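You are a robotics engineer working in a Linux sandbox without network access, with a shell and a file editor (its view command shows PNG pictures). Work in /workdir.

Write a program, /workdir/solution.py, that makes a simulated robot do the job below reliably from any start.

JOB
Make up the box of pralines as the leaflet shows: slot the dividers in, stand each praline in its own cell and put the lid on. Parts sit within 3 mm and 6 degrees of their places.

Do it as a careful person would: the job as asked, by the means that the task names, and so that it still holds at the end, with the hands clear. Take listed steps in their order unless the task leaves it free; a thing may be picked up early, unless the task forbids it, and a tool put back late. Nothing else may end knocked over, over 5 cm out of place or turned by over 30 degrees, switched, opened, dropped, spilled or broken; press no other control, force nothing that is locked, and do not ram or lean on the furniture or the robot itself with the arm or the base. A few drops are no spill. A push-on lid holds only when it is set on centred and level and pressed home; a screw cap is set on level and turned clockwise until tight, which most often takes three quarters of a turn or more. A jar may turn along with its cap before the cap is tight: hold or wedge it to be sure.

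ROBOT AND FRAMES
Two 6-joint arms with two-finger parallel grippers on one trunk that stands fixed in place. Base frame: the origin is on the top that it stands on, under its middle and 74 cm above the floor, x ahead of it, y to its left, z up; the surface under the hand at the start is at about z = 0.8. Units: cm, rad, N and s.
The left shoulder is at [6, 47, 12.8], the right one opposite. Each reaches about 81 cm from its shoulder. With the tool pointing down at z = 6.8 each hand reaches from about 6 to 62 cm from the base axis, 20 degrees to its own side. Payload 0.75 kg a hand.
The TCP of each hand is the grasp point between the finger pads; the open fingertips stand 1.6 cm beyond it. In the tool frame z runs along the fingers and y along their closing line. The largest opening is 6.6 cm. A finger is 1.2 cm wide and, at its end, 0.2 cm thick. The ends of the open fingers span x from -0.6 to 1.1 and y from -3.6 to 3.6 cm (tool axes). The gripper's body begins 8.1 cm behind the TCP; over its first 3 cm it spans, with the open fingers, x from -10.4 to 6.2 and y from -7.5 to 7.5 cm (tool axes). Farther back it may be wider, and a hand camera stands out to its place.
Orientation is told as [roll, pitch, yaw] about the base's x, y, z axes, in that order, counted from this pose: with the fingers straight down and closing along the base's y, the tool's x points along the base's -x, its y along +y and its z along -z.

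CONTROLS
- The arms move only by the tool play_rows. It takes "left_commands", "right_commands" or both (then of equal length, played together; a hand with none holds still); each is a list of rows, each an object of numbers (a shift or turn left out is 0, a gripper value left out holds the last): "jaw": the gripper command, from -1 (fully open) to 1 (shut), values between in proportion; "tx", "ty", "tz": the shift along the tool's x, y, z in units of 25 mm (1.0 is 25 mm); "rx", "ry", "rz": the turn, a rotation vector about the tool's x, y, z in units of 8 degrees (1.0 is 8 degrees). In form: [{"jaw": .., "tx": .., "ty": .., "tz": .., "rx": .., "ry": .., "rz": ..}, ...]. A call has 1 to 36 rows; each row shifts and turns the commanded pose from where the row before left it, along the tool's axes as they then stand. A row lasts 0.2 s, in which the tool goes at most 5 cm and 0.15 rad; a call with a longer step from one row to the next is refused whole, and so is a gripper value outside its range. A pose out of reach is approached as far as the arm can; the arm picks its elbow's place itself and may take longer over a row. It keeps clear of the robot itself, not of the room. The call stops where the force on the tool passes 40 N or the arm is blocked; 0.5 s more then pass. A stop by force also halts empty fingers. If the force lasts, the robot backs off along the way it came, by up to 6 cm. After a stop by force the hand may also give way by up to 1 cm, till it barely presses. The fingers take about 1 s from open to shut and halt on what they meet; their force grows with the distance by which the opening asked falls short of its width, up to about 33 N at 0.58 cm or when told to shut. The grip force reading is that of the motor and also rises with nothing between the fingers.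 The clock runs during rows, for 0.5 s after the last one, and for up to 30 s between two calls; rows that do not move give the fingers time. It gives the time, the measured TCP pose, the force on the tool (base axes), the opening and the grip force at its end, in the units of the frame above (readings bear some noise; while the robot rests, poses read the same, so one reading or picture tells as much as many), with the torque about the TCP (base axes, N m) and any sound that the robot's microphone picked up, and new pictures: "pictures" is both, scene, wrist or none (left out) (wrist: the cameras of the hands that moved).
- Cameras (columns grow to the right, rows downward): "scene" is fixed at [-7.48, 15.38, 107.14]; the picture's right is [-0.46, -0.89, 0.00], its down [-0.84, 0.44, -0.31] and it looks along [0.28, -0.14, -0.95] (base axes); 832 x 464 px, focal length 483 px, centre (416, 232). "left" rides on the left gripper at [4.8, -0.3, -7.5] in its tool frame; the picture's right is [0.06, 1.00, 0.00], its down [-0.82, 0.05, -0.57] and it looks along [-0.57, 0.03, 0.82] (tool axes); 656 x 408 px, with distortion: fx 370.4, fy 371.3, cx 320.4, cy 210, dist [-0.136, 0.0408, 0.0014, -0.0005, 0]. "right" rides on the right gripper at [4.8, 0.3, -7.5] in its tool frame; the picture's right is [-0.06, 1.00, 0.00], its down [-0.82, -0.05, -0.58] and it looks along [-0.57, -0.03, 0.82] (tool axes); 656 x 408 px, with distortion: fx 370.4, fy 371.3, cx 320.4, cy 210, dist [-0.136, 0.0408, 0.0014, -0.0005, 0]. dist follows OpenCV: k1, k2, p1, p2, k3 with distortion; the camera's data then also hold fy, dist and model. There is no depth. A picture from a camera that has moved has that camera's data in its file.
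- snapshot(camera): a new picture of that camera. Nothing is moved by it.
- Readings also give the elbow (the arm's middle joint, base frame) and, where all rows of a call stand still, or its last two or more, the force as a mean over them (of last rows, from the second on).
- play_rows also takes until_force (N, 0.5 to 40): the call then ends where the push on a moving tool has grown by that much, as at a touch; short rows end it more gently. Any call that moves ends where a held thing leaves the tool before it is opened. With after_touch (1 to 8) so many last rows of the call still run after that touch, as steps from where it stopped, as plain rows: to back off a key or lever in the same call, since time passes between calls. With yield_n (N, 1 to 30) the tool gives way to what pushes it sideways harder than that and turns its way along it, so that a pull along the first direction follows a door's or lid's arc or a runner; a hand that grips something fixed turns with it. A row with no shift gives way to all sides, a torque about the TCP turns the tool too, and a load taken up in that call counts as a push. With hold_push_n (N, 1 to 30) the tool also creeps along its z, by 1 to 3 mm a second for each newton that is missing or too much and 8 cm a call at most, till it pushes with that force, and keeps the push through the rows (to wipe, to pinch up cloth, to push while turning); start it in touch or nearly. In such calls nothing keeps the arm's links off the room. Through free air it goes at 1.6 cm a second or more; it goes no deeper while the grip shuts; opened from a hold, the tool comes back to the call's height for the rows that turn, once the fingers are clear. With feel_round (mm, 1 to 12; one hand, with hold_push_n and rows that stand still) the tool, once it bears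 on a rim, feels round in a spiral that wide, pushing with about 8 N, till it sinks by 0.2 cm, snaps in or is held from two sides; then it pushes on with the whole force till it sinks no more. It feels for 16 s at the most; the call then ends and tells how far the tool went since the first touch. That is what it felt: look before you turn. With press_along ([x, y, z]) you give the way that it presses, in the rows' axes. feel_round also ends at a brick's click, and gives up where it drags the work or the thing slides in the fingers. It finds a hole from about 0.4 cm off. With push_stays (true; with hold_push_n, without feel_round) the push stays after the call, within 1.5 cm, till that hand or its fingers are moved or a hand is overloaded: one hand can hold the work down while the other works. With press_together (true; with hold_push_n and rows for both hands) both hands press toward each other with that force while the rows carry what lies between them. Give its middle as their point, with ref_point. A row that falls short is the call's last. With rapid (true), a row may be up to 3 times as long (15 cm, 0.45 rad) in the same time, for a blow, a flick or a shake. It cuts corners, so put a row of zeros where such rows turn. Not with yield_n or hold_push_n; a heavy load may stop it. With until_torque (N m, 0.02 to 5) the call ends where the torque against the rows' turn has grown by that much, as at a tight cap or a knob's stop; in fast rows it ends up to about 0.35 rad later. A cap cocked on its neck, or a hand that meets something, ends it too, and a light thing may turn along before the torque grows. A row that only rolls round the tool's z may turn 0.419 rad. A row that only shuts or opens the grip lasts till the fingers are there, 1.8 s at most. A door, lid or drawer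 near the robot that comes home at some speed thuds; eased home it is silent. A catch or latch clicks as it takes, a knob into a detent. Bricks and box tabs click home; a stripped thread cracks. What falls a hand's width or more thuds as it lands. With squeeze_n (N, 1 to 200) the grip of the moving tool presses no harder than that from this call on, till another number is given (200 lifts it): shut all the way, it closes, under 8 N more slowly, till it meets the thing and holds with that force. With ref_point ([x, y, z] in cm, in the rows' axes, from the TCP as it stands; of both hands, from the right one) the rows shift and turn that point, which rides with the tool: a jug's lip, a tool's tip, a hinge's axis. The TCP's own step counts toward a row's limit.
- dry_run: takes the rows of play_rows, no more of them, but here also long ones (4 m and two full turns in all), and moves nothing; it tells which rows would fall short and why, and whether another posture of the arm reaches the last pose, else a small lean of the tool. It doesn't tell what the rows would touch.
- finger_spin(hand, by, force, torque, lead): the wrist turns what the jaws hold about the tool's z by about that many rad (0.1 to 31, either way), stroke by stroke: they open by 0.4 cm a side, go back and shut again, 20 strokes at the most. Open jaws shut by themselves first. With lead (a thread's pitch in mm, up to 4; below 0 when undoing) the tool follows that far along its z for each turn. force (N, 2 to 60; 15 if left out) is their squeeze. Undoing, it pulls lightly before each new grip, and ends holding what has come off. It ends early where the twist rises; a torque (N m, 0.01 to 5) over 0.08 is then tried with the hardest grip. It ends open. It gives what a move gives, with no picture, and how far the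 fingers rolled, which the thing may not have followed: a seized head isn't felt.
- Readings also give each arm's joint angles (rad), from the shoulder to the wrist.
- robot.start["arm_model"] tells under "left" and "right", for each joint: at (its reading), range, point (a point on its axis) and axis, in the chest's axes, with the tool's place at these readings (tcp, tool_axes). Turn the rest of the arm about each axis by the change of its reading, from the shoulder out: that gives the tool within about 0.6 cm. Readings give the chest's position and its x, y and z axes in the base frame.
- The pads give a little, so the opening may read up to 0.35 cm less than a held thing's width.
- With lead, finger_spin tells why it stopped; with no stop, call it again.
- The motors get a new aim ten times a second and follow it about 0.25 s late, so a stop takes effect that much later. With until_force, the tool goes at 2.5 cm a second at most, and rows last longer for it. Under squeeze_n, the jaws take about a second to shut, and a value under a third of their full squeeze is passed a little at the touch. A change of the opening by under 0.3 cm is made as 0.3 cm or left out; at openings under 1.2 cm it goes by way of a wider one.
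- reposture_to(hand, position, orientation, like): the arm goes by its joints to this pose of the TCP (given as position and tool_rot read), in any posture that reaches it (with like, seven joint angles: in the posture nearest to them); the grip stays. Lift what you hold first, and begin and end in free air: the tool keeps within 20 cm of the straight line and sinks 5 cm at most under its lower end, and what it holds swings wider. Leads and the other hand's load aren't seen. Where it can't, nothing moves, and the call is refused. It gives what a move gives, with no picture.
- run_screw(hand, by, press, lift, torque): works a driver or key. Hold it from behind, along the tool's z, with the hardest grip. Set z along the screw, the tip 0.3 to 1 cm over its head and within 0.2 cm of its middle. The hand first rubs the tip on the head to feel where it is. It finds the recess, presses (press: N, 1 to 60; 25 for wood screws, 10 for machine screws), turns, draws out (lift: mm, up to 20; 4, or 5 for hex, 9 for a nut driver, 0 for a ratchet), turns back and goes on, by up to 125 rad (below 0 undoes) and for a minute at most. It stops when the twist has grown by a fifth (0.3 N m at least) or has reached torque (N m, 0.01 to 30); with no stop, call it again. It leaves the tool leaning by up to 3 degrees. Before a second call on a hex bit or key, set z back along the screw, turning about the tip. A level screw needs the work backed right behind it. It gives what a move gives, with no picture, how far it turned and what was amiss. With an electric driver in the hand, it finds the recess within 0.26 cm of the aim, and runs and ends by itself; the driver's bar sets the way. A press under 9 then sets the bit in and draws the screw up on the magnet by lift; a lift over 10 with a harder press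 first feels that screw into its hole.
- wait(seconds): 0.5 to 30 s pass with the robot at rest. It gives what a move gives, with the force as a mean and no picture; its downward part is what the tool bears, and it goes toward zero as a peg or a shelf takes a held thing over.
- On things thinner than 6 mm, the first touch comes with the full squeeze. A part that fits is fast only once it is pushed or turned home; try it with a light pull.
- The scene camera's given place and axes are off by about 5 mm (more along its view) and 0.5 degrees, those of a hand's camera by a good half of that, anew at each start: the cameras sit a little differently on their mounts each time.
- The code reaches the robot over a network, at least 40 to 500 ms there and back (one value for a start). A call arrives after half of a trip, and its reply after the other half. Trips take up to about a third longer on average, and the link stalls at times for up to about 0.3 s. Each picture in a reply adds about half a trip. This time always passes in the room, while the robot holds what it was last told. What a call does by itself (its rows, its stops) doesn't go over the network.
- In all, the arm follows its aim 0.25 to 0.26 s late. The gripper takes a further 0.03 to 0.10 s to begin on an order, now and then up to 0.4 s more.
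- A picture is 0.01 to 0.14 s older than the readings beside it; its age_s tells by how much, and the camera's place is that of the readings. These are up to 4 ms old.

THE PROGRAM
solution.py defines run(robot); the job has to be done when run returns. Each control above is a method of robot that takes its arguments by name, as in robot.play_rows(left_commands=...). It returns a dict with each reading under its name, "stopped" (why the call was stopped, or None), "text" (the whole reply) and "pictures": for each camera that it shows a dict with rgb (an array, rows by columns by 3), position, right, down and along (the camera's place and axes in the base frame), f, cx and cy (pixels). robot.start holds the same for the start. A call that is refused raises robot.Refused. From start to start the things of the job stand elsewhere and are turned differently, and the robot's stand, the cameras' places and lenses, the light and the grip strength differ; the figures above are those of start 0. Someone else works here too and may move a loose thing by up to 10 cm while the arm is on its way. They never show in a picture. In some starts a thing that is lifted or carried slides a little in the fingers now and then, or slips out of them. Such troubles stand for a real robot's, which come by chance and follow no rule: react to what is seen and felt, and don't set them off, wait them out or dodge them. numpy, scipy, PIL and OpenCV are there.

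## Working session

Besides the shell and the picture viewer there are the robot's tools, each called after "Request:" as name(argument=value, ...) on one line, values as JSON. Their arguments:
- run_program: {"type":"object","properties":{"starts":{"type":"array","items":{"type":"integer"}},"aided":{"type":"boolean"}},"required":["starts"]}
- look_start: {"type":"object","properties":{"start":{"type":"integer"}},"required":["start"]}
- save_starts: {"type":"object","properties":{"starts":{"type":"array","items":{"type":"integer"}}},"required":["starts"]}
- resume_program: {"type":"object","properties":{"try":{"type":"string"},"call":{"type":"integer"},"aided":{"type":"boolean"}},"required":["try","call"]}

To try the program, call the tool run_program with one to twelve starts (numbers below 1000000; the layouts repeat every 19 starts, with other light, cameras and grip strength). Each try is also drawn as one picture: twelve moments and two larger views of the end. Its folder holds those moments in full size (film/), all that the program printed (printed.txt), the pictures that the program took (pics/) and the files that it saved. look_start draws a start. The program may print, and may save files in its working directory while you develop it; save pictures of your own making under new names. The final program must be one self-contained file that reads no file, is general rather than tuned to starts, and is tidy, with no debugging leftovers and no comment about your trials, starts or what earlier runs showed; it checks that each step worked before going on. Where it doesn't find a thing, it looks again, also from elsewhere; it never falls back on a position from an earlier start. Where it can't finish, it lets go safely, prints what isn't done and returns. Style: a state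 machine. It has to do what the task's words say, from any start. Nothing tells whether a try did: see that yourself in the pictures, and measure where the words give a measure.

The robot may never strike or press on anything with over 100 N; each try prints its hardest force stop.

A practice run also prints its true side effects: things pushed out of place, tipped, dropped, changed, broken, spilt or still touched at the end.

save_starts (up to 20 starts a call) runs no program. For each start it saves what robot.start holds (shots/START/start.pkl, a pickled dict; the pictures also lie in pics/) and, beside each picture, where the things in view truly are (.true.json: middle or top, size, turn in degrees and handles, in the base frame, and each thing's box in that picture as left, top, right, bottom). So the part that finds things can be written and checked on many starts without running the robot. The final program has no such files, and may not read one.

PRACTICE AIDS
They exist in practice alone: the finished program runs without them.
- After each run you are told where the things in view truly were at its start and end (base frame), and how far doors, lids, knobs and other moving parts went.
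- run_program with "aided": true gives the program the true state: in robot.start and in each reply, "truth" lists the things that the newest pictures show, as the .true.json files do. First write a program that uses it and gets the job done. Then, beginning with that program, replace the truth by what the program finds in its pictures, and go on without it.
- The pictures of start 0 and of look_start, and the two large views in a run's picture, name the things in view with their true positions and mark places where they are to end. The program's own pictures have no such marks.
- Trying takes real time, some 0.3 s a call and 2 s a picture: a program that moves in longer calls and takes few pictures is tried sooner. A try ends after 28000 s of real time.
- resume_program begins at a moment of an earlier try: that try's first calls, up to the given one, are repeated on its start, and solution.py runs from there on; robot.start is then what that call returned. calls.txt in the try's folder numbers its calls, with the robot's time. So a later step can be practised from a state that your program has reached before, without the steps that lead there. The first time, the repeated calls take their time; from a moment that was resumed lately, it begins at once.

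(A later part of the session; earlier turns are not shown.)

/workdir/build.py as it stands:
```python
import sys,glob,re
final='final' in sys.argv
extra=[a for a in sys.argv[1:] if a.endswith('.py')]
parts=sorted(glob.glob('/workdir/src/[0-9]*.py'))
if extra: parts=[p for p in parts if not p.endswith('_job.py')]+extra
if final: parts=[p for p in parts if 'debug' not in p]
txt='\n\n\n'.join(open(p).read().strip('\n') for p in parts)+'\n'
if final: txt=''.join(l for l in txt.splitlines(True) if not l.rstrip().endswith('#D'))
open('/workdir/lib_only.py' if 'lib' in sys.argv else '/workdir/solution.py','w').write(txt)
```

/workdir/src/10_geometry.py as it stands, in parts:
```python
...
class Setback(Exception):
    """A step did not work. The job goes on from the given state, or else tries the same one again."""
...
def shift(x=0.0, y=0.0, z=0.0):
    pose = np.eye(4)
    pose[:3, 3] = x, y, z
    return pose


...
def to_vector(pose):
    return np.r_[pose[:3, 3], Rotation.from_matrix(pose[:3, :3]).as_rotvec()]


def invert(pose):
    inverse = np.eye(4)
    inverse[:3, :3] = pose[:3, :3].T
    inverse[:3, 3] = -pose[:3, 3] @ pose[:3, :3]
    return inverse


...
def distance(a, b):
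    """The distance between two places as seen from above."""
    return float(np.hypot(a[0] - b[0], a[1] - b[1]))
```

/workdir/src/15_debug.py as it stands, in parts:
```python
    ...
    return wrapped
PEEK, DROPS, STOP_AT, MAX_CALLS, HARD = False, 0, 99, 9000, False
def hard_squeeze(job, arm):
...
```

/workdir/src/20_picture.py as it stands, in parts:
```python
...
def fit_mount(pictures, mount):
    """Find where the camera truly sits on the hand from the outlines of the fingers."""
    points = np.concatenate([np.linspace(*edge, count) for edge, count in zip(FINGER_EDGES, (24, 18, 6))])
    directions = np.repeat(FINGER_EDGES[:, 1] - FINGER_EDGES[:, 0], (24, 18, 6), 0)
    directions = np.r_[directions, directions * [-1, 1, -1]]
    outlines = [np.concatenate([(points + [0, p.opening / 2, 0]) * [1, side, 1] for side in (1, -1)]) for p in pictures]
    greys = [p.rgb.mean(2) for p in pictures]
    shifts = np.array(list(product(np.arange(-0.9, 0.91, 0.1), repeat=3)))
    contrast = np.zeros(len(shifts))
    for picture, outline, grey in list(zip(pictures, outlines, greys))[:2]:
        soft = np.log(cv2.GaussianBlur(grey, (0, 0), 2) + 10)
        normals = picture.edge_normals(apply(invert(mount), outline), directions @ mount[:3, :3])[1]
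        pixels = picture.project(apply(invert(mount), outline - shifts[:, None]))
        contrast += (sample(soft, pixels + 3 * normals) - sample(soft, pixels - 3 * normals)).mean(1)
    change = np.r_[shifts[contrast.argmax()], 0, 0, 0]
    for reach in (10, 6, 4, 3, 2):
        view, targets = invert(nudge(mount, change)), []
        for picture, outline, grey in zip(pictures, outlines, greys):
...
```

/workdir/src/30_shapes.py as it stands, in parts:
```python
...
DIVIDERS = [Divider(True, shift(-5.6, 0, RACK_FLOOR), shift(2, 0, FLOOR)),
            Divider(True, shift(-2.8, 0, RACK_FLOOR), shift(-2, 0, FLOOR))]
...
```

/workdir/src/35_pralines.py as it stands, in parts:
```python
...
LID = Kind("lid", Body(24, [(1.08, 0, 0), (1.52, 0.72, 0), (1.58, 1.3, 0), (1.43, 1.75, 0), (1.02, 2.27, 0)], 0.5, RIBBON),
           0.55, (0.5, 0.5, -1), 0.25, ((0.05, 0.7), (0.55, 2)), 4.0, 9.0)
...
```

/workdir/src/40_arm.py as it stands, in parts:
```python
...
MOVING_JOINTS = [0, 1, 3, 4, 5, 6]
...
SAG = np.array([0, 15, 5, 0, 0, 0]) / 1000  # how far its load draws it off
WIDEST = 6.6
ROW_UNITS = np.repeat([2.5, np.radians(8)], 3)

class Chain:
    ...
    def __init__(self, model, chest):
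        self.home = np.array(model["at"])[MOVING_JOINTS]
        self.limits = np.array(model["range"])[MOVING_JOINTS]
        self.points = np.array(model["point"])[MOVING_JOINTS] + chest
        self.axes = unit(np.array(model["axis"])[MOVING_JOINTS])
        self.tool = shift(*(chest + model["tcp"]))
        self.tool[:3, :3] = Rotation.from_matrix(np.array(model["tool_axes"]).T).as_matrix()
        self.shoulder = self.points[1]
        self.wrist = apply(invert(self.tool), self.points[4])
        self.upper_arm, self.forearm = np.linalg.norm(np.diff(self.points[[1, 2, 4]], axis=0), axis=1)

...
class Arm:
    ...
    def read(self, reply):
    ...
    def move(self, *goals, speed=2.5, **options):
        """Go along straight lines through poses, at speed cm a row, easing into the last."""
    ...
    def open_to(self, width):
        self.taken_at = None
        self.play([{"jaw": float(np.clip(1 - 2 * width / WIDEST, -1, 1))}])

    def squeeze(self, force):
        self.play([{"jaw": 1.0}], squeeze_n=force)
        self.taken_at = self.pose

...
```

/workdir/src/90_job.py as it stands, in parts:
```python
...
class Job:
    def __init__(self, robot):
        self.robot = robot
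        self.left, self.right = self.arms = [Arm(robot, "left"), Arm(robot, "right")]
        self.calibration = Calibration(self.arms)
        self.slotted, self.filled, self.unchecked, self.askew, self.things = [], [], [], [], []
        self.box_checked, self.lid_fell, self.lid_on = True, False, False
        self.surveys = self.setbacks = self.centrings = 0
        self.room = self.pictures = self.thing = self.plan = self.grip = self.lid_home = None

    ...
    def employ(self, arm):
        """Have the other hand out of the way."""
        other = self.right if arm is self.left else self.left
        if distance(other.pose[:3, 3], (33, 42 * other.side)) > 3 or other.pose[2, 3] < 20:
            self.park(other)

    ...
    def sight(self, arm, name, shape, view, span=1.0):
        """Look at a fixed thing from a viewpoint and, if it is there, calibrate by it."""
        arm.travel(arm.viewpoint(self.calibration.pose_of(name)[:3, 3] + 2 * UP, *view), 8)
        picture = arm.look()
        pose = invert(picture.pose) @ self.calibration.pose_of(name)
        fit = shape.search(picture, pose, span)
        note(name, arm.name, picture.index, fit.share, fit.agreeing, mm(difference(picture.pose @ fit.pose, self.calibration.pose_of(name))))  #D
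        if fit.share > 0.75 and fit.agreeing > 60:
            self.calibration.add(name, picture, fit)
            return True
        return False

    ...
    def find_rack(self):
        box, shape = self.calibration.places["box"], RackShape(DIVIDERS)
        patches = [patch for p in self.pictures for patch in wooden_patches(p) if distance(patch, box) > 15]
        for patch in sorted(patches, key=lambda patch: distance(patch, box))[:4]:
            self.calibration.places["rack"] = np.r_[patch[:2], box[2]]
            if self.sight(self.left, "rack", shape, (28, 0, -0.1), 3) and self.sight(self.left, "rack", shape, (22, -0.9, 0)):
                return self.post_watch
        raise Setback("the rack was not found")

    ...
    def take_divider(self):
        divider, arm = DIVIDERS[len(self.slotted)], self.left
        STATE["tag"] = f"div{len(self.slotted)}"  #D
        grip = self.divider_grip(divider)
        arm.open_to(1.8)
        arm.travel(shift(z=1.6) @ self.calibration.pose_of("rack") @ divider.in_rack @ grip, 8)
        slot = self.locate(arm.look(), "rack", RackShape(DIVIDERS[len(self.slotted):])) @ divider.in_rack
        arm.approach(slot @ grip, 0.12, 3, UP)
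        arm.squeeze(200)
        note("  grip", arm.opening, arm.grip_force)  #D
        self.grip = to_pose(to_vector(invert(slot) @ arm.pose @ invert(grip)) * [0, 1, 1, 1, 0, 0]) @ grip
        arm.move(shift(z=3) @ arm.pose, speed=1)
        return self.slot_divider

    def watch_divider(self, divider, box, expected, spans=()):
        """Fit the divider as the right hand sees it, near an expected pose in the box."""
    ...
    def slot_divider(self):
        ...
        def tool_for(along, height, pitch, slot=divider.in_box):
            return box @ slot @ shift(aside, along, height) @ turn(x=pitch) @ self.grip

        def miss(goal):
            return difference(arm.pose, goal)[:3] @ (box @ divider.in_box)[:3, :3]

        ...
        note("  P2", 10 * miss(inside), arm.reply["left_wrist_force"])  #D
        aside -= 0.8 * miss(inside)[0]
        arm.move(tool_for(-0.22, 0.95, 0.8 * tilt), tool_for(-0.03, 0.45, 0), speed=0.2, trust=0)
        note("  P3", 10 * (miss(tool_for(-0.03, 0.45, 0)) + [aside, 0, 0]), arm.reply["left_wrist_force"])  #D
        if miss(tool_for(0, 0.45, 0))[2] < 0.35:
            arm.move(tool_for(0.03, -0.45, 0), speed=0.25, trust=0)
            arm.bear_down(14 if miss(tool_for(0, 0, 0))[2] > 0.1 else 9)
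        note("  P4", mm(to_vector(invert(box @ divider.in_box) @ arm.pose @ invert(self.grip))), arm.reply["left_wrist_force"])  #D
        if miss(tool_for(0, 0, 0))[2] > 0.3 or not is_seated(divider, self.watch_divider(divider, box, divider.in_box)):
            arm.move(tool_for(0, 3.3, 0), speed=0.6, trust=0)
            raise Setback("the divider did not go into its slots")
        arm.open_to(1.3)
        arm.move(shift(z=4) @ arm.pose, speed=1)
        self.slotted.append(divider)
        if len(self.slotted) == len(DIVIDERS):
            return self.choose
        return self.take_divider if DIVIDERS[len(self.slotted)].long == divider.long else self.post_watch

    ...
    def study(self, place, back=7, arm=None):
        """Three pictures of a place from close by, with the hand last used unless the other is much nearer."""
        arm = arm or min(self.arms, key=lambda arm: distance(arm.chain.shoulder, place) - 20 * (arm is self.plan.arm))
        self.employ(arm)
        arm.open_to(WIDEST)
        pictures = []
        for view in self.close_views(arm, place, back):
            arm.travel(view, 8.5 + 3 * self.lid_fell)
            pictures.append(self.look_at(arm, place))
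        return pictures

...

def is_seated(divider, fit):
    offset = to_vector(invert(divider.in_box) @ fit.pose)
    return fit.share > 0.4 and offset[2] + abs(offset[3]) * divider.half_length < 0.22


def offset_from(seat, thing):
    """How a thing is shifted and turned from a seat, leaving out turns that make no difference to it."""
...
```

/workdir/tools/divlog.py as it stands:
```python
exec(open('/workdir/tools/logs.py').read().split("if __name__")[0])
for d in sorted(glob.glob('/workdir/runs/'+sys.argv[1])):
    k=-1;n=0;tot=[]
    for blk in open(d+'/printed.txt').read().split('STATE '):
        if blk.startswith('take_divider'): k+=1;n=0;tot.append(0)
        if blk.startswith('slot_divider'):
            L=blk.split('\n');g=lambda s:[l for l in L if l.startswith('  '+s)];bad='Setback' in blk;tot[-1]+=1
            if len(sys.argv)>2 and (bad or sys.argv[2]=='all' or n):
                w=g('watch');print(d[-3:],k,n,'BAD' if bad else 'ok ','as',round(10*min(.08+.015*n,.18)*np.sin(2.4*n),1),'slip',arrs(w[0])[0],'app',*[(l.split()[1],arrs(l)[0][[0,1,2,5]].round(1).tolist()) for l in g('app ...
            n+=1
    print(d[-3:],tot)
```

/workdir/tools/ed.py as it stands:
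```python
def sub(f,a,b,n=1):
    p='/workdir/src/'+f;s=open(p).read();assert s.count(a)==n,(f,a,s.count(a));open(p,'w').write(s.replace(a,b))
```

```bash
cd /workdir && python tools/divlog.py '0[12][0-9]_*' | tail -40 | tr '\n' ';'; echo; python tools/divlog.py '02[2-4]_*' bad | grep -v "^158" | cut -c1-200 | head -40
```

```text
t56 [2, 1, 1, 1, 1];t38 [1, 1, 2, 1, 1];t39 [1, 1, 1, 1, 1];t41 [1, 1, 1, 2, 1];t75 [1, 1, 1, 1, 5];t23 [1, 2, 1, 1, 2];t40 [2, 1, 1, 2, 1];t43 [2, 5, 1, 1, 1];t44 [1, 2, 1, 1, 1];t45 [1, 3, 1, 1, 2];t49 [1, 1, 1, 6, 2];t60 [1, 1, 1, 1, 1];t94 [3, 2, 1, 1, 1];100 [3, 1, 5, 1, 1];101 [2, 23, 1, 1, 4];105 [1, 1, 1, 1, 2];106 [1, 1, 1, 1, 2];109 [1, 1, 1, 1, 1];113 [1, 1, 1, 1, 1];t96 [1, 1, 2, 1, 1];t97 [1, 1, 1, 2, 2];t98 [1, 2, 1, 1, 1];t99 [1, 2, 1, 2, 1];117 [1, 1, 1, 4, 1];120 [1, 4, 1, 2, 1];125 [1, 1, 1, 1, 1];132 [1, 2, 1, 3, 1];134 [1, 1, 1, 2, 1];136 [2, 1, 1, 1, 1];139 [6, 1, 1, 1, 1];140 [1, 1, 1, 2, 1];144 [1, 1, 1, 2, 2];151 [1, 1, 3, 1, 1];158 [1, 8, 1, 1, 2];159 [1, 1, 1, 2, 1];163 [1, 1, 1, 1, 2];170 [1, 2, 1, 1, 1];172 [1, 1, 1, 4, 1];175 [1, 2, 1, 1, 1];182 [1, 1, 1, 1, 1];
134 3 0 BAD as 0.0 slip [ 1.1 -0.7 -0.1] app ('1', [-0.5, -0.1, -0.3, 0.4]) P2[-0.6  1.3 -0.1]3 P3[-1.1 -0.7  7.6]4 P4[-1.4 -0.9 12.1  0.1  0.8  0.5]4
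134 3 1 ok  as 0.6 slip [1.3 0.3 4.2] app ('3', [0.3, 0.8, 0.1, -0.2]) P2[-0.5  1.4  0.7]5 P3[ 1.4 -0.6 -1.6]-2 P4[-0.  -0.6 -0.6  0.1  0.2  0.1]9 W0.93[-0.1 -0.1 -0.2]
134 [1, 1, 1, 2, 1]
136 0 0 BAD as 0.0 slip [-0.   0.7  0. ] app ('4', [-1.0, 0.4, 0.2, -0.1]) P2[ 1.4 -0.3  3.8]8 P3[-1.3 -2.7  4.8]3 P4[-1.2 -3.1  9.2 -0.2 -0.3 -0.1]3
136 0 1 ok  as 0.6 slip [-1.2 -0.2 -6.2] app ('2', [0.0, -0.6, 0.4, 0.0]) P2[ 0.2  0.8 -0.2]1 P3[ 0.2 -0.9  0.2]-2 P4[ 0.4 -1.   0.1 -0.3  0.  -0. ]14 W0.99[ 0.1 -0.2 -0.1]
136 [2, 1, 1, 1, 1]
139 0 0 BAD as 0.0 slip [0.2 0.3 0.2] app ('2', [0.1, 0.8, -0.9, -0.1]) P2[0.8 0.4 1.4]4 P3[ 0.4 -0.8 -0. ]-1 P4[ 1.1 -1.6  2.5 -1.2 -0.5  0. ]10 W1.0[-1.1  3.1 -2.2]
139 0 1 BAD as 0.6 slip [ 0.2  0.4 -0.7] app ('1', [-0.6, -0.6, 0.2, 0.1]) P2[0.1 1.2 0.5]2 P3[ 0.9  0.1 -1.4]-0 P4[ 1.2 -0.2  2.6 -1.1 -0.6  0.1]12 W1.0[-1.   3.3 -2.3]
139 0 2 BAD as -1.1 slip [-0.2  0.1 -1. ] app ('3', [0.6, -0.6, -0.8, 0.1]) P2[0.9 1.5 0.7]3 P3[0.6 0.  0.9]1 P4[ 0.6 -0.6  4.3 -1.3 -0.3  0.1]12
139 0 3 BAD as 1.0 slip [ 0.  -1.6 -0.7] app ('2', [0.0, 0.2, -0.8, 0.0]) P2[0.5 1.  2.8]4 P3[ 1.2 -0.5 -0.9]-1 P4[ 1.4 -0.9  3.  -0.8 -0.4  0.1]11
139 0 4 BAD as -0.2 slip [-0.  -0.2 -1.4] app ('3', [-0.0, 0.6, -0.3, -0.2]) P2[ 1.6 -1.4  4. ]5 P3[-1.2 -3.4  6.3]2 P4[-1.1 -4.1 10.6 -1.  -0.2 -0.4]2
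139 0 5 ok  as -0.8 slip [-1.8 -1.3 -4.9] app ('4', [0.6, 0.5, -0.1, -0.2]) P2[1.  0.1 1.2]3 P3[-1.9 -1.2 -0.4]-2 P4[-1.1 -2.  -0.4 -1.3 -0.3  0.1]7 W1.0[-0.7 -0.   0.1]
139 [6, 1, 1, 1, 1]
140 3 0 BAD as 0.0 slip [-0.6 -1.   0.3] app ('3', [0.4, 0.4, 0.2, 0.1]) P2[-0.5  1.4  0.6]6 P3[-0.8 -1.1  7.2]7 P4[-1.2 -1.4 11.7 -0.1  0.8  0.5]7
140 3 1 ok  as 0.6 slip [0.5 0.1 4.7] app ('1', [0.1, 0.6, -1.5, -0.3]) P2[-0.2  0.6  1.1]5 P3[ 1.1 -0.1 -1.8]-2 P4[ 0.7 -0.5 -1.4 -0.   0.1  0. ]9 W0.92[ 0.8  0.3 -0.5]
140 [1, 1, 1, 2, 1]
144 3 0 BAD as 0.0 slip [-0.  -0.7  0.1] app ('1', [-0.2, -0.1, -0.9, 0.2]) P2[-0.4  0.6  0.5]5 P3[-0.5 -1.5  6.6]5 P4[-0.8 -1.8 11.2  0.   0.7  0.4]5
144 3 1 ok  as 0.6 slip [ 1.  -0.2  5.2] app ('1', [-0.2, -0.1, -0.1, 0.0]) P2[-0.6  0.4  1.2]5 P3[ 0.7 -0.3 -0.2]-3 P4[ 0.  -0.7 -1.8 -0.2  0.3  0. ]9 W0.62[0.1 0.1 0. ]
144 4 0 BAD as 0.0 slip [ 0. -1.  0.] app ('2', [0.6, -0.1, 0.6, 0.1]) P2[-0.1  0.6 -0. ]4 P3[-0.5 -1.7  7.1]7 P4[-0.7 -2.  11.6 -0.1  0.6  0.3]7
144 4 1 ok  as 0.6 slip [ 0.8 -0.1  4.8] app ('1', [-0.2, -0.2, -1.3, -0.2]) P2[-0.1  0.3  0.6]6 P3[-0.3 -0.7 -0.7]-3 P4[-0.4 -0.7 -1.6 -0.1  0.1 -0. ]14 W0.61[ 0.1 -0.   0.1]
144 [1, 1, 1, 2, 2]
151 2 0 BAD as 0.0 slip [0.6 0.3 0.2] app ('1', [-0.6, 0.4, -1.1, 0.0]) P2[-1.3  1.2  4.6]8 P3[-1.3 -1.2 11.2]9 P4[-1.8 -1.7 15.8 -0.5  1.1  0.3]9
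151 2 1 BAD as 0.6 slip [0.7 0.5 1. ] app ('3', [-0.3, 0.9, 0.7, 0.3]) P2[-2.1  0.9  3.9]10 P3[-1.2 -1.1 10.8]8 P4[-1.7 -1.5 15.3 -0.2  1.2  0.4]8
151 2 2 ok  as -1.1 slip [0.7 1.2 1.4] app ('1', [0.5, -0.3, -0.4, -0.1]) P2[ 0.2  1.3 -1.6]2 P3[-0.6 -0.6 -0.8]-1 P4[-0.6 -1.1 -1.3 -0.2  0.1  0. ]15 W0.8[-0.6 -0.1 -0. ]
151 [1, 1, 3, 1, 1]
159 3 0 BAD as 0.0 slip [ 0.1 -0.4  0.1] app ('4', [0.5, -0.1, -0.6, -0.0]) P2[-1.4  1.7  3.6]9 P3[-0.1 -0.1 -1.3]-2 P4[-0.3 -0.4  1.2 -0.5  1.  -0.1]12 W0.86[ 0.3  2.3 -2.1]
159 3 1 ok  as 0.6 slip [-0.1  0.4 -1.8] app ('3', [0.6, -0.8, 0.4, -0.1]) P2[-0.5  1.6  0.5]7 P3[ 0.5  0.  -0.3]-2 P4[ 0.3 -0.5 -1.2 -0.1  0.2  0.1]12 W0.64[-0.4  0.3 -0.3]
159 [1, 1, 1, 2, 1]
163 4 0 BAD as 0.0 slip [-0.7 -1.4 -0. ] app ('1', [0.6, -0.3, -0.8, 0.2]) P2[-1.1  1.1  0.9]7 P3[-0.9 -1.2  7.5]10 P4[-1.3 -1.8 12.  -0.5  0.8  0.5]10
163 4 1 ok  as 0.6 slip [ 0.3 -0.4  4.5] app ('1', [-0.1, 0.6, -0.5, -0.4]) P2[-0.3 -0.1  0.7]6 P3[ 1.  -0.3 -1.4]-1 P4[ 0.1 -0.6 -1.9 -0.3  0.1 -0.4]12 W0.84[0.1 0.1 0.2]
163 [1, 1, 1, 1, 2]
170 1 0 BAD as 0.0 slip [-0.2  0.8  0.4] app ('1', [-0.7, -0.2, -0.5, -0.1]) P2[0.3 1.3 2.1]5 P3[ 0.7 -0.7  7.7]6 P4[ 0.9 -1.1 12.2 -0.2 -0.3 -0.1]6
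170 1 1 ok  as 0.6 slip [0.6 1.4 3.4] app ('1', [0.5, 0.2, -0.6, -0.1]) P2[-0.1  1.   0. ]2 P3[ 0.2 -0.8 -0.4]-2 P4[ 0.1 -1.4 -1.1 -0.2 -0.1 -0.1]14 W0.97[-0.8  0.2 -0.1]
170 [1, 2, 1, 1, 1]
172 3 0 BAD as 0.0 slip [-0.2 -0.9 -0. ] app ('4', [0.3, 0.6, -1.2, 0.0]) P2[-1.8  1.4  4.7]8 P3[-0.9 -0.5 11.1]7 P4[-1.6 -0.8 15.6 -0.1  1.4  0.3]7
172 3 1 BAD as 0.6 slip [0.2 0.  1.2] app ('2', [-0.5, 0.6, -1.4, -0.1]) P2[-2.1  1.1  4.2]9 P3[-0.6 -0.9  6.7]3 P4[-1.  -1.3 11.2 -0.3  0.9  0.3]3
172 3 2 BAD as -1.1 slip [1.  0.2 4.8] app ('1', [0.6, 0.6, -0.9, 0.0]) P2[-2.   3.4  3.7]8 P3[-3.6  1.2 12. ]8 P4[-4.2  0.8 16.5 -0.2  1.4  0.1]8
172 3 3 ok  as 1.0 slip [ 0.7  0.6 -0.1] app ('1', [-0.5, 0.6, -0.1, 0.0]) P2[-0.2  0.9  1.4]4 P3[ 1.2 -0.8 -0.5]-5 P4[ 0.3 -0.2 -1.2 -0.2  0.2  0.2]13 W0.96[ 0.5  0.1 -0.5]
172 [1, 1, 1, 4, 1]
175 1 0 BAD as 0.0 slip [-0.1  1.1  0.2] app ('3', [-0.2, 0.7, -2.3, -0.0]) P2[-0.9  1.9 -0.3]3 P3[ 0.4 -0.4 -1. ]-3 P4[ 0.6 -1.   0.1 -0.9 -0.3  0.1]8 W0.91[-1.4  1.1 -0.9]
```

```bash
cd /workdir && python - <<'E'
exec(open('tools/ed.py').read())
sub('40_arm.py','''        self.limits = np.array(model["range"])[MOVING_JOINTS]
''','')
sub('20_picture.py','list(zip(pictures, outlines, greys))[:2]','zip(pictures, outlines, greys)')
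sub('90_job.py','''        if miss(tool_for(0, 0, 0))[2] > 0.3 or not is_seated(divider, self.watch_divider(divider, box, divider.in_box)):
            arm.move(tool_for(0, 3.3, 0), speed=0.6, trust=0)
            raise Setback("the divider did not go into its slots")
        arm.open_to(1.3)
        arm.move(shift(z=4) @ arm.pose, speed=1)
        self.slotted.append(divider)
''','''        if miss(tool_for(0, 0, 0))[2] < 0.5 and self.gap_under(divider, box) < 0.8:
            arm.open_to(1.3)
            if self.gap_under(divider, box) < 0.24:
                return self.leave_divider
            arm.squeeze(HARDEST)
        arm.move(tool_for(0, 3.3, 0), speed=0.6, trust=0)
        raise Setback("the divider did not go into its slots")

    def gap_under(self, divider, box):
        """How far the higher end of a divider in its slots is seen to be over the floor of the box."""
        fit = self.watch_divider(divider, box, divider.in_box)
        offset = to_vector(invert(divider.in_box) @ fit.pose)
        return offset[2] + abs(offset[3]) * divider.half_length if fit.share > 0.4 else np.inf

    def leave_divider(self):
        divider = DIVIDERS[len(self.slotted)]
        self.left.move(shift(z=4) @ self.left.pose, speed=1)
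        self.slotted.append(divider)
''')
sub('90_job.py','''def is_seated(divider, fit):
    offset = to_vector(invert(divider.in_box) @ fit.pose)
    return fit.share > 0.4 and offset[2] + abs(offset[3]) * divider.half_length < 0.22


''','')
sub('90_job.py','arm.squeeze(200)','arm.squeeze(HARDEST)')
sub('40_arm.py','WIDEST = 6.6\n','WIDEST, HARDEST = 6.6, 200  # the largest opening and squeeze\n')
sub('90_job.py','''        arm = arm or min(self.arms, key=lambda arm: distance(arm.chain.shoulder, place) - 20 * (arm is self.plan.arm))
''','''        arm = arm or min(self.arms, key=lambda arm: distance(arm.chain.shoulder, place) - 20 * (arm is self.at_work))
''')
sub('90_job.py','''        other = self.right if arm is self.left else self.left
''','''        self.at_work, other = arm, self.right if arm is self.left else self.left
''')
sub('90_job.py','self.grip = self.lid_home = None','self.grip = self.lid_home = self.at_work = None')
sub('15_debug.py','False, 0, 99, 9000, False','False, 0, 5, 9000, False')
E
python build.py
```

```text
(no output)
```

Request:
run_program(starts=[139,158,101,49], aided=true)

```text
start 139: the program ran to its end; ended at 406 s after 188 calls; force stops 0; side effects: none; picture: runs/025_start139/film.png
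truly, at the start (base frame, cm): long divider middle [10.9, 26.0, 1.7], turned -90.0 degrees; long divider middle [13.7, 26.0, 1.7], turned -90.0 degrees; short divider middle [16.5, 26.0, 1.7], turned -90.0 degrees; short divider middle [19.3, 26.0, 1.7], turned -90.0 degrees; short divider middle [22.1, 26.0, 1.7], turned -90.0 degrees; dark praline middle [35.9, 2.3, 1.2], turned -173.0 degrees; dark praline middle [2.4, -22.4, 1.2], turned 40.0 degrees; dark praline middle [7.4, -10.9, 1.2], turned -153.0 degrees; dark praline middle [17.4, -15.1, 1.4], turned 0.0 degrees; cherry praline middle [24.3, -47.8, 1.3], turned 55.0 degrees; cherry praline middle [32.4, -40.7, 1.3], turned -16.0 degrees; cherry praline middle [39.3, -21.3, 1.3], turned 105.0 degrees; cherry praline middle [25.4, -28.9, 2.7], turned 44.0 degrees; pistachio praline middle [30.3, -13.8, 1.2], turned 119.0 degrees; pistachio praline middle [33.3, -25.8, 1.4], turned 90.0 degrees; layered praline middle [17.9, -31.1, 2.6], turned 165.0 degrees
truly, at the end (base frame, cm): long divider middle [23.1, -0.1, 2.1], turned -90.0 degrees; long divider middle [19.1, -0.1, 2.1], turned -90.0 degrees; short divider middle [21.2, -4.1, 2.1], turned 0.0 degrees; short divider middle [21.1, -0.1, 2.1], turned 0.0 degrees; short divider middle [21.1, 3.9, 2.1], turned 0.0 degrees; dark praline middle [35.9, 2.3, 1.2], turned -173.0 degrees; dark praline middle [2.4, -22.4, 1.2], turned 40.0 degrees; dark praline middle [7.4, -10.9, 1.2], turned -153.0 degrees; dark praline middle [17.4, -15.1, 1.4], turned 0.0 degrees; cherry praline middle [24.3, -47.8, 1.3], turned 55.0 degrees; cherry praline middle [32.4, -40.7, 1.3], turned -16.0 degrees; cherry praline middle [39.3, -21.3, 1.3], turned 105.0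 degrees; cherry praline middle [25.4, -28.9, 2.7], turned 44.0 degrees; pistachio praline middle [30.3, -13.8, 1.2], turned 119.0 degrees; pistachio praline middle [33.3, -25.8, 1.4], turned 90.0 degrees; layered praline middle [17.9, -31.1, 2.6], turned 165.0 degrees

start 158: the program ran to its end; ended at 380 s after 189 calls; force stops 0; side effects: none; picture: runs/025_start158/film.png
truly, at the start (base frame, cm): long divider middle [10.9, 26.0, 1.7], turned -90.0 degrees; long divider middle [13.7, 26.0, 1.7], turned -90.0 degrees; short divider middle [16.5, 26.0, 1.7], turned -90.0 degrees; short divider middle [19.3, 26.0, 1.7], turned -90.0 degrees; short divider middle [22.1, 26.0, 1.7], turned -90.0 degrees; dark praline middle [35.9, 2.3, 1.2], turned -173.0 degrees; dark praline middle [2.4, -22.4, 1.2], turned 40.0 degrees; dark praline middle [17.4, -15.1, 1.4], turned 0.0 degrees; cherry praline middle [24.3, -47.8, 1.3], turned 55.0 degrees; cherry praline middle [32.4, -40.7, 1.3], turned -16.0 degrees; cherry praline middle [39.3, -21.3, 1.3], turned 105.0 degrees; cherry praline middle [25.4, -28.9, 2.7], turned 44.0 degrees; pistachio praline middle [30.3, -13.8, 1.2], turned 119.0 degrees; pistachio praline middle [33.3, -25.8, 1.4], turned 90.0 degrees; layered praline middle [17.9, -31.1, 2.6], turned 165.0 degrees; layered praline middle [20.8, -21.3, 2.6], turned 154.0 degrees
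truly, at the end (base frame, cm): long divider middle [23.1, -0.1, 2.1], turned -90.0 degrees; long divider middle [19.1, -0.1, 2.1], turned -90.0 degrees; short divider middle [21.2, -4.1, 2.1], turned 0.0 degrees; short divider middle [21.1, -0.1, 2.1], turned 0.0 degrees; short divider middle [21.0, 3.9, 2.1], turned 0.0 degrees; dark praline middle [35.9, 2.3, 1.2], turned -173.0 degrees; dark praline middle [2.4, -22.4, 1.2], turned 40.0 degrees; dark praline middle [17.4, -15.1, 1.4], turned 0.0 degrees; cherry praline middle [24.3, -47.8, 1.3], turned 55.0 degrees; cherry praline middle [32.4, -40.7, 1.3], turned -16.0 degrees; cherry praline middle [39.3, -21.3, 1.3], turned 105.0 degrees; cherry praline middle [25.4, -28.9, 2.7], turned 44.0 degrees; pistachio praline middle [30.3, -13.8, 1.2], turned 119.0 degrees; pistachio praline middle [33.3, -25.8, 1.4], turned 90.0 degrees; layered praline middle [17.9, -31.1, 2.6], turned 165.0 degrees; layered praline middle [20.8, -21.3, 2.6], turned 154.0 degrees

start 101: the program ran to its end; ended at 470 s after 216 calls; force stops 0; side effects: none; picture: runs/025_start101/film.png
truly, at the start (base frame, cm): long divider middle [10.9, 26.0, 1.7], turned -90.0 degrees; long divider middle [13.7, 26.0, 1.7], turned -90.0 degrees; short divider middle [16.5, 26.0, 1.7], turned -90.0 degrees; short divider middle [19.3, 26.0, 1.7], turned -90.0 degrees; short divider middle [22.1, 26.0, 1.7], turned -90.0 degrees; dark praline middle [35.9, 2.3, 1.2], turned -173.0 degrees; dark praline middle [2.4, -22.4, 1.2], turned 40.0 degrees; dark praline middle [7.4, -10.9, 1.2], turned -153.0 degrees; dark praline middle [17.4, -15.1, 1.4], turned 0.0 degrees; cherry praline middle [24.3, -47.8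, 1.3], turned 55.0 degrees; cherry praline middle [32.4, -40.7, 1.3], turned -16.0 degrees; cherry praline middle [39.3, -21.3, 1.3], turned 105.0 degrees; cherry praline middle [25.4, -28.9, 2.7], turned 44.0 degrees; pistachio praline middle [30.3, -13.8, 1.2], turned 119.0 degrees; pistachio praline middle [33.3, -25.8, 1.4], turned 90.0 degrees; layered praline middle [17.9, -31.1, 2.6], turned 165.0 degrees
truly, at the end (base frame, cm): long divider middle [23.1, 0.0, 2.1], turned -90.0 degrees; long divider middle [19.1, 0.0, 2.1], turned -90.0 degrees; short divider middle [21.2, -4.1, 2.1], turned 0.0 degrees; short divider middle [21.1, -0.1, 2.1], turned 0.0 degrees; short divider middle [21.1, 3.9, 2.1], turned 0.0 degrees; dark praline middle [35.9, 2.3, 1.2], turned -173.0 degrees; dark praline middle [2.4, -22.4, 1.2], turned 40.0 degrees; dark praline middle [7.4, -10.9, 1.2], turned -153.0 degrees; dark praline middle [17.4, -15.1, 1.4], turned 0.0 degrees; cherry praline middle [24.3, -47.8, 1.3], turned 55.0 degrees; cherry praline middle [32.4, -40.7, 1.3], turned -16.0 degrees; cherry praline middle [39.3, -21.3, 1.3], turned 105.0 degrees; cherry praline middle [25.4, -28.9, 2.7], turned 44.0 degrees; pistachio praline middle [30.3, -13.8, 1.2], turned 119.0 degrees; pistachio praline middle [33.3, -25.8, 1.4], turned 90.0 degrees; layered praline middle [17.9, -31.1, 2.6], turned 165.0 degrees

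start 49: the program ran to its end; ended at 321 s after 166 calls; force stops 0; side effects: none; picture: runs/025_start49/film.png
truly, at the start (base frame, cm): long divider middle [20.9, 36.0, 1.7], turned -90.0 degrees; long divider middle [23.7, 36.0, 1.7], turned -90.0 degrees; short divider middle [26.5, 36.0, 1.7], turned -90.0 degrees; short divider middle [29.3, 36.0, 1.7], turned -90.0 degrees; short divider middle [32.1, 36.0, 1.7], turned -90.0 degrees; dark praline middle [43.1, 6.2, 1.2], turned -36.0 degrees; dark praline middle [29.1, -10.0, 2.6], turned -3.0 degrees; dark praline middle [13.9, -23.1, 1.2], turned -167.0 degrees; dark praline middle [30.2, -23.2, 2.6], turned 36.0 degrees; cherry praline middle [49.7, 3.9, 1.3], turned 18.0 degrees; cherry praline middle [31.5, -36.2, 1.3], turned -45.0 degrees; cherry praline middle [47.0, -21.4, 1.4], turned -18.0 degrees; cherry praline middle [45.9, -32.3, 1.3], turned -178.0 degrees; pistachio praline middle [42.1, 21.9, 1.2], turned -12.0 degrees; pistachio praline middle [37.9, -2.4, 1.2], turned 14.0 degrees; layered praline middle [47.1, -11.3, 1.2], turned -17.0 degrees
truly, at the end (base frame, cm): long divider middle [33.1, 9.9, 2.1], turned -90.0 degrees; long divider middle [29.1, 9.9, 2.1], turned -90.0 degrees; short divider middle [31.1, 5.9, 2.1], turned 0.0 degrees; short divider middle [31.0, 9.9, 2.1], turned 0.0 degrees; short divider middle [31.1, 13.9, 2.1], turned 0.0 degrees; dark praline middle [43.1, 6.2, 1.2], turned -36.0 degrees; dark praline middle [29.1, -10.0, 2.6], turned -3.0 degrees; dark praline middle [13.9, -23.1, 1.2], turned -167.0 degrees; dark praline middle [30.2, -23.2, 2.6], turned 36.0 degrees; cherry praline middle [49.7, 3.9, 1.3], turned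 18.0 degrees; cherry praline middle [31.5, -36.2, 1.3], turned -45.0 degrees; cherry praline middle [47.0, -21.4, 1.4], turned -18.0 degrees; cherry praline middle [45.9, -32.3, 1.3], turned -178.0 degrees; pistachio praline middle [42.1, 21.9, 1.2], turned -12.0 degrees; pistachio praline middle [37.9, -2.4, 1.2], turned 14.0 degrees; layered praline middle [47.1, -11.3, 1.2], turned -17.0 degrees
```

```bash
cd /workdir; python tools/divlog.py '025_*' all | sed -E "s/ as .*P2/ P2/" | cut -c1-180
```

```text
101 0 0 BAD P2[-0.2 -2.8  6. ]6 P3[-1.4 -3.4  5.5]2 P4[-1.3 -4.   9.8 -0.8 -0.3 -0.3]2
101 0 1 ok  P2[0.1 1.4 0. ]3 P3[ 0.5 -0.5 -0.4]-1 P4[ 1.  -0.7  2.4 -0.6 -0.2  0.1]10 W1.0[-0.9  2.8 -2.1] W0.99[-1.   0.1 -0.1]
101 1 0 BAD P2[ 0.7 -1.2  4.4]5 P3[ 0.1 -2.2  5.2]4 P4[ 0.3 -2.8  9.6 -0.7 -0.4  0.1]4
101 1 1 BAD P2[ 1.5 -2.5  4.4]4 P3[-1.4 -3.3  6. ]3 P4[-1.2 -3.8 10.4 -0.5 -0.2 -0.6]3
101 1 2 BAD P2[1.1 1.8 1.1]3 P3[-0.   0.1  7.2]6 P4[-0.  -0.3 11.6 -0.2 -0.1  0.2]6
101 1 3 BAD P2[1.1 1.  3.5]8 P3[ 2.  -0.9  8.9]7 P4[ 2.2 -1.5 13.3 -0.7 -0.4 -0.2]7
101 1 4 BAD P2[ 1.3  1.  -0.2]2 P3[ 1.  -1.6  5.9]5 P4[ 1.2 -2.1 10.3 -0.5 -0.4 -0.2]5
101 1 5 ok  P2[ 0.3  1.4 -0.6]1 P3[-0.5  0.  -2.1]-3 P4[-0.2 -0.8 -0.8 -0.4 -0.2  0.1]10 W0.84[-0.7  0.1  0. ] W0.87[-1.1  0.  -0.1]
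101 2 0 ok  P2[ 0.9  1.1 -0.9]5 P3[-0.3 -1.7  0.4]2 P4[-0.1 -1.9 -1.2 -0.1 -0.1  0. ]16 W1.0[-0.4 -0.3  0. ] W0.77[-0.5 -0.2  0. ]
101 3 0 ok  P2[-0.4  1.5  0. ]4 P3[ 1.3 -0.7 -1.7]-2 P4[ 0.9 -0.4 -2.3  0.1  0.   0.3]10 W0.78[-0.1 -0.1  0.1] W0.65[-0.1 -0.1 -0.1]
101 4 0 ok  P2[-0.6  0.4  0.6]5 P3[ 0.7 -0.8 -1.9]-2 P4[-0.3 -1.6 -1.4  0.   0.3 -0. ]12 W0.71[-0.1  0.   0.1] W0.82[-0.   0.1 -0. ]
101 [2, 6, 1, 1, 1]
139 0 0 ok  P2[0.7 0.9 1.2]2 P3[-0.6 -0.7 -1.1]-2 P4[ 0.7 -1.4  0.5 -0.9 -0.5  0. ]9 W1.0[-1.   1.4 -1.1] W0.96[-0.9  0.1 -0.1]
139 1 0 BAD P2[ 0.8 -1.4  5. ]6 P3[ 0.1 -4.2  5.4]2 P4[ 0.1 -4.8  9.8 -0.7 -0.1 -0.2]2
139 1 1 ok  P2[ 0.7 -0.1  0.3]1 P3[-0.2 -0.7 -1.2]-3 P4[ 0.5 -2.4 -0.6 -1.4 -0.   0.2]8 W0.92[-1.1  0.  -0.2] W0.94[-0.7  0.  -0.1]
139 2 0 BAD P2[-1.6  0.9  5. ]9 P3[-0.5 -1.8  8.4]6 P4[-1.  -2.2 12.9 -0.2  1.1  0.6]6
139 2 1 ok  P2[ 0.4  1.  -1.9]4 P3[ 0.6 -0.8 -1.7]-2 P4[-0.3 -1.8 -0.5 -0.5  0.9 -0. ]8 W0.96[-0.5 -0.1 -0.2] W1.0[-0.4 -0.2 -0.1]
139 3 0 ok  P2[-0.2  1.2 -0.1]5 P3[ 1.3 -0.4 -1.1]-3 P4[ 0.6 -1.1 -1.2 -0.2  0.3  0.1]12 W0.97[-0.3 -0.1  0. ] W0.83[-0.2  0.3 -0.3]
139 4 0 ok  P2[-0.5  0.7  1.6]5 P3[-0.3 -0.5 -0.6]-2 P4[-0.9 -1.4 -0.9 -0.2  0.3 -0. ]14 W0.92[-0.2 -0.1  0.1] W0.81[-0.1 -0.   0. ]
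139 [1, 2, 2, 1, 1]
158 0 0 BAD P2[ 0.8 -0.8  3.9]5 P3[-1.5 -3.1  5.4]5 P4[-1.2 -3.7  9.7 -0.7 -0.4 -0.3]5
158 0 1 ok  P2[0.5 0.9 3.7]5 P3[ 0.8 -0.5  0. ]-3 P4[ 1.4 -0.5  3.5 -0.9 -0.2  0. ]13 W1.0[-0.6  3.5 -2.5] W1.0[-1.   0.3  0. ]
158 1 0 ok  P2[0.7 0.7 1.2]3 P3[-0.5 -0.  -1.6]-2 P4[ 0.4 -0.6 -1.  -0.4 -0.2 -0. ]12 W0.9[-1.   0.4 -0.1] W0.85[-0.9  0.2 -0.2]
158 2 0 ok  P2[ 0.4  1.4 -2.3]1 P3[-0.  -0.7 -2.2]-3 P4[-0.2 -1.4 -0.6 -0.2  0.2 -0. ]14 W0.98[-0.3 -0.2 -0.1] W0.94[-0.3 -0.4  0.1]
158 3 0 ok  P2[0.3 1.5 0.8]5 P3[ 0.6 -0.6 -1.2]-2 P4[ 0.3 -1.2 -1.2  0.   0.1  0.2]12 W0.94[-0.2 -0.1 -0.2] W0.89[-0.4 -0.  -0.3]
158 4 0 BAD P2[-1.7  0.5  4.5]7 P3[-0.8 -1.4  7. ]4 P4[-1.2 -1.6 11.6  0.2  0.9  0.7]4
158 4 1 ok  P2[ 1.   0.8 -1.6]3 P3[ 1.1 -1.1 -1.8]-2 P4[ 0.1 -1.  -1.5 -0.1  0.1  0.2]13 W0.94[ 0.1 -0.  -0. ] W0.8[ 0.1  0.2 -0. ]
158 [2, 1, 1, 1, 2]
t49 0 0 ok  P2[0.6 0.6 0.8]6 P3[-1.1 -0.5 -1. ]-2 P4[-0.7 -0.9 -0.3  0.1 -0.  -0.2]10 W0.93[0.2 0.1 0. ] W0.94[-0.4 -0.  -0.1]
t49 1 0 ok  P2[1.6 1.3 2. ]7 P3[-0.1 -0.1 -1.4]-2 P4[ 0.8 -0.9 -1.1 -0.5 -0.4  0.3]14 W0.89[-1.  -0.2 -0. ] W0.76[-1.1 -0.4 -0.8]
t49 2 0 ok  P2[-0.1  0.4  0.3]6 P3[ 0.3 -0.5 -1.8]-2 P4[ 0.2 -1.4  0.5 -0.2  0.3  0.1]15 W0.98[ 0.1 -0.3 -0.1] W0.7[-0.2 -0.3 -0.1]
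t49 3 0 BAD P2[-0.1  0.4  0.8]5 P3[-0.4 -1.8  7.3]6 P4[-0.7 -2.1 11.8  0.2  0.6  0.5]6
t49 3 1 ok  P2[-0.1  0.8  0.6]5 P3[ 0.2  0.1 -0. ]-1 P4[ 0.  -0.6 -1.4 -0.1  0.   0.2]11 W0.54[ 0.2 -0.1 -0.1] W0.63[ 0.1 -0.1 -0.2]
t49 4 0 ok  P2[-0.6  1.   0.2]5 P3[-0.2 -0.1 -1.1]-3 P4[ 0.1 -0.4 -1.6 -0.1 -0.   0.1]12 W0.59[ 0.1  0.  -0. ] W0.67[ 0.7  0.3 -0.1]
t49 [1, 1, 1, 2, 1]
```

```bash
cd /workdir && python - <<'E'
import glob,re,numpy as np
np.set_printoptions(suppress=True,precision=2,linewidth=200)
H={};S={};B=[];R=[];C={};Bf={};Hd={};Ce={};Au={};Lid=[]
for f in sorted(glob.glob('runs/01[89]*/printed.txt')+glob.glob('runs/02*/printed.txt')):
    k=-1;kind=None
    for blk in open(f).read().split('STATE '):
        L=blk.split('\n')
        if blk.startswith('take_divider'): k+=1
        w=[l.split() for l in L if l.startswith('  watch')]
        if w: H.setdefault(k,[]).append((float(w[0][1]),int(w[0][2])))
        for x in w[1:]: S.setdefault(k,[]).append((float(x[1]),int(x[2])))
        for l in L:
            t=l.split()
            if l.startswith('box '): B.append((float(t[3]),int(t[4])))
            if l.startswith('rack '): R.append((float(t[3]),int(t[4])))
            if f<'runs/022': continue
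            m=re.match(r'  (CELL|AUDIT) (\w+) praline \(.*?\) \d+ (\S+)',l)
            if m: (Ce if m[1]=='CELL' else Au).setdefault(m[2],[]).append(float(m[3]))
            if l.startswith('  LID'): Lid.append(l[:90])
for n,D in(('held',H),('seated',S)):
    for k,v in D.items(): v=np.array(v);print(n,k,len(v),np.sort(v[:,0])[:5],np.sort(v[:,1])[:5])
for n,v in(('box',B),('rack',R)): v=np.array(v);print(n,len(v),np.sort(v[:,0])[:8],np.sort(v[:,1])[:8])
for n,D in(('cell',Ce),('audit',Au)):
    for k,v in D.items(): print(n,k,len(v),np.sort(v)[:8],np.median(v))
print('\n'.join(Lid))
E
```

```text
held 0 58 [0.98 0.98 0.98 0.98 0.98] [141. 154. 156. 159. 159.]
held 1 95 [0.86 0.89 0.9  0.9  0.9 ] [119. 137. 141. 142. 143.]
held 2 52 [0.78 0.79 0.81 0.85 0.86] [ 93.  96. 104. 104. 107.]
held 3 66 [0.77 0.79 0.81 0.83 0.84] [101. 103. 104. 104. 107.]
held 4 60 [0.41 0.45 0.5  0.55 0.68] [ 95.  95. 100. 100. 102.]
seated 0 51 [0.87 0.93 0.93 0.94 0.94] [81. 83. 85. 86. 86.]
seated 1 65 [0.73 0.74 0.75 0.76 0.78] [62. 62. 66. 66. 66.]
seated 2 48 [0.53 0.54 0.59 0.59 0.61] [49. 54. 59. 62. 62.]
seated 3 48 [0.54 0.57 0.58 0.58 0.59] [58. 63. 63. 66. 67.]
seated 4 47 [0.59 0.59 0.6  0.61 0.63] [64. 86. 86. 88. 88.]
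box 347 [0.5  0.52 0.56 0.87 0.9  0.91 0.92 0.92] [ 85. 108. 114. 151. 152. 152. 153. 153.]
rack 88 [0.73 0.74 0.75 0.78 0.79 0.8  0.83 0.83] [320. 333. 335. 336. 336. 338. 340. 340.]
cell dark 62 [2.39 4.47 4.5  4.67 4.71 4.82 5.61 5.73] 6.470000000000001
cell cherry 31 [3.47 4.14 4.6  4.61 4.63 4.73 4.75 4.75] 5.01
cell pistachio 14 [6.71 8.25 8.26 8.83 8.87 9.05 9.49 9.67] 9.58
cell layered 18 [7.72 8.91 9.05 9.09 9.15 9.2  9.28 9.32] 9.835
audit dark 144 [2.39 2.59 2.76 2.77 2.78 2.84 2.95 3.2 ] 4.734999999999999
audit cherry 46 [2.08 2.1  2.24 2.28 2.34 2.35 2.36 2.5 ] 3.44
audit pistachio 20 [6.01 6.63 7.28 7.37 7.56 7.56 7.77 7.89] 8.120000000000001
audit layered 17 [5.99 6.1  6.89 7.13 7.82 8.14 8.75 8.85] 9.02
  LID 207 13.57 [-0.02  0.03  0.5   0.    0.   -0.18] [13.57 13.61  0.69]
  LID 176 12.16 [-0.1  -0.94  0.2   0.    0.    0.02] [12.16 12.24  0.84]
  LID 238 14.6 [-1.09  0.56  0.27  0.    0.   -0.02] [14.6  14.63  0.46]
  LID 333 13.68 [-0.22 -0.68  0.31  0.    0.   -0.16] [13.68 14.05  1.51]
  LID 302 12.1 [-0.82  0.32  0.32  0.    0.    0.06] [12.1  12.3   1.64]
```

```bash
cd /workdir && grep -n -E "^  watch 0\.(4[0-9]?|5|55|68) .*at \[.* [0-9]{2}\.[0-9]+ " runs/01[89]*/printed.txt runs/02*/printed.txt | cut -c1-170; grep -n -E "^rack \w+ [0-9]+ 0\.7|^box \w+ [0-9]+ 0\.5" runs/01[89]*/printed.txt runs/02*/printed.txt | cut -c1-150; grep -c "rack was not" runs/01[89]*/printed.txt runs/02*/printed.txt | grep -v ":0"; grep -h -E "^rack" runs/020_start105/printed.txt runs/021_start125/printed.txt runs/022_start140/printed.txt | cut -c1-100
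```

```text
runs/018_start39/printed.txt:82:  watch 0.68 157 slip [0.51 0.09 0.31] at [ 0.89  4.94 89.95  4.94  0.32 -0.01]
runs/018_start75/printed.txt:82:  watch 0.68 158 slip [-1.67 -0.9   0.15] at [ 1.8   3.78 89.51  4.64  0.53 -0.24]
runs/018_start75/printed.txt:91:  watch 0.5 114 slip [ 1.7  -1.4   4.82] at [ 1.43  7.54 86.82  9.68  0.38 -0.14]
runs/018_start75/printed.txt:96:  watch 0.45 102 slip [ 1.24 -2.96  2.55] at [ 1.44  7.16 86.13  6.91  0.18  0.02]
runs/018_start75/printed.txt:101:  watch 0.55 127 slip [ 1.49 -0.31  6.16] at [ 1.29  6.94 90.41 10.71  0.65 -0.33]
runs/018_start75/printed.txt:106:  watch 0.41 95 slip [ 0.53 -4.22  0.84] at [ 2.19  5.06 86.37  5.06  0.4   0.2 ]
runs/019_start40/printed.txt:15:rack left 26 0.73 355 [ 3.35  8.95 -3.18  0.18 -0.3   0.11]
runs/020_start105/printed.txt:3:box right 7 0.5 114 [37.92 27.18  2.11 -0.73 -3.42 -0.04]
runs/020_start96/printed.txt:15:rack left 26 0.78 335 [ 2.19 -0.67 -4.65  0.37 -0.72  0.27]
runs/021_start117/printed.txt:15:rack left 26 0.74 361 [ 3.72 12.87 -0.23 -0.13 -0.22 -0.  ]
runs/021_start117/printed.txt:16:rack left 27 0.79 382 [ 6.23  5.77 -0.54 -0.29 -0.53  0.03]
runs/021_start125/printed.txt:3:box right 7 0.52 85 [ 27.32 -37.17  -6.06   0.41   4.03  -3.75]
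runs/022_start140/printed.txt:3:box right 7 0.56 108 [ 36.53 -17.23  -3.08  -2.64  -0.45  -2.81]
runs/023_start163/printed.txt:15:rack left 26 0.75 366 [ 7.17  7.61  1.74 -0.14 -0.26 -0.09]
rack left 30 0.94 451 [ 3.33  7.27 -2.2  -0.02 -0.16  0.01]
rack left 31 0.9 388 [-1.84 -0.2  -0.71 -0.06  0.17  0.02]
rack left 30 0.94 458 [ 6.56  6.75  1.05 -0.28 -0.18 -0.07]
rack left 31 0.88 391 [ 0.95 -0.88  0.89 -0.46 -0.19  0.04]
rack left 30 0.92 424 [ 2.21 17.95 -0.57 -0.04 -0.44  0.04]
rack left 31 0.86 373 [-0.8  -0.5  -0.54 -0.18  0.04 -0.02]
```

```bash
cd /workdir && python - <<'E'
exec(open('tools/ed.py').read())
sub('90_job.py','if fit.share > 0.75 and fit.agreeing > 60:','if fit.share > max(0.62, 0.75 - 0.04 * self.setbacks) and fit.agreeing > 60:')
sub('90_job.py','raise Setback("the rack was not found")','raise Setback("the rack was not found", self.survey)')
sub('15_debug.py','False, 0, 5, 9000, False','False, 0, 99, 9000, False')
E
python build.py final; awk 'length>132 {print NR": "$0}' solution.py; python build.py
```

```text
592: CHERRY = Kind("cherry praline", Body(32, [(1.0, 0, 1), (1.4, 0.51, 0), (1.4, 1.58, 0), (0.99, 2.2, 0), (0.33, 2.49, 0)], 0.7, foil=True),
633:         colours = [cv2.remap(picture.rgb, picture.pixels(middle).astype(np.float32), None, cv2.INTER_LINEAR) for picture in pictures]
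1079:     return np.concatenate([(FINGER_END + [0, half, 0]) * [1, side, 1] for half in np.arange(opening / 2, 0.7, -0.17) for side in (1, -1)])
1145:         by_leaflet = (z * np.sin(LEAFLET_LEAN) - x * np.cos(LEAFLET_LEAN) < margin) & (np.abs(y) < LEAFLET_WIDTH / 2 + margin) & (z < 26)
1493:         work = [shift(z=rise) @ box @ d.in_box @ self.divider_grip(d) for d in DIVIDERS if d.long == long for rise in (0, d.show_height + 1)]
1531:         arm.travel(tool_for(0.3, divider.show_height, tilt, (divider if divider.long else DIVIDERS[2]).in_box), min(9, arm.pose[2, 3] + 1))
1614:         rays, costs = unit(np.array([place - (pose @ arm.mount)[:3, 3] for pose, _ in views])), np.array([cost for _, cost in views])
1635:                        and thing.place[2] > 0.6 and all(np.linalg.norm(thing.place - other.place) > 1.5 for other in self.seated())])
1662:         spotted = [thing for thing in self.room.spot(pictures, self.seated()) if thing.kind is kind or not self.room.at_box(thing.place)]
1667:         self.thing = min((thing for thing in near if thing.kind is kind), key=lambda thing: distance(thing.place, place), default=None)
1671:             self.things = distinct([thing for thing in self.room.spot([arm.look()]) if distance(thing.place, place) > 2] + self.things)
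1677:         self.things = distinct([self.thing] + near + self.things + [thing for thing in spotted if not self.room.at_box(thing.place)])
1756:         held = refine_body([picture], LID, [expected @ turn(z=yaw) for yaw, in lattice((0.3, 0.05))], (0.15, 0.15, 0.15, 0.03, 0.03, 0.06), 0)
1823:         spotted = [thing for thing in self.room.spot(pictures, self.seated()) if thing.kind is not LID and self.room.at_box(thing.place)]
1858:         missing = {"dividers not slotted in": len(DIVIDERS) - len(self.slotted), "pralines not in their cells": len(PATTERN) - len(self.filled),
1859:                    "pralines not seen to be in the middle of their cells": len(set(self.unchecked + self.askew)), "lid not on": int(not self.lid_on)}
1860:         print("Not done: " + "; ".join(f"{what}: {count}" for what, count in missing.items() if count) if any(missing.values()) else "The box is made up.")
```

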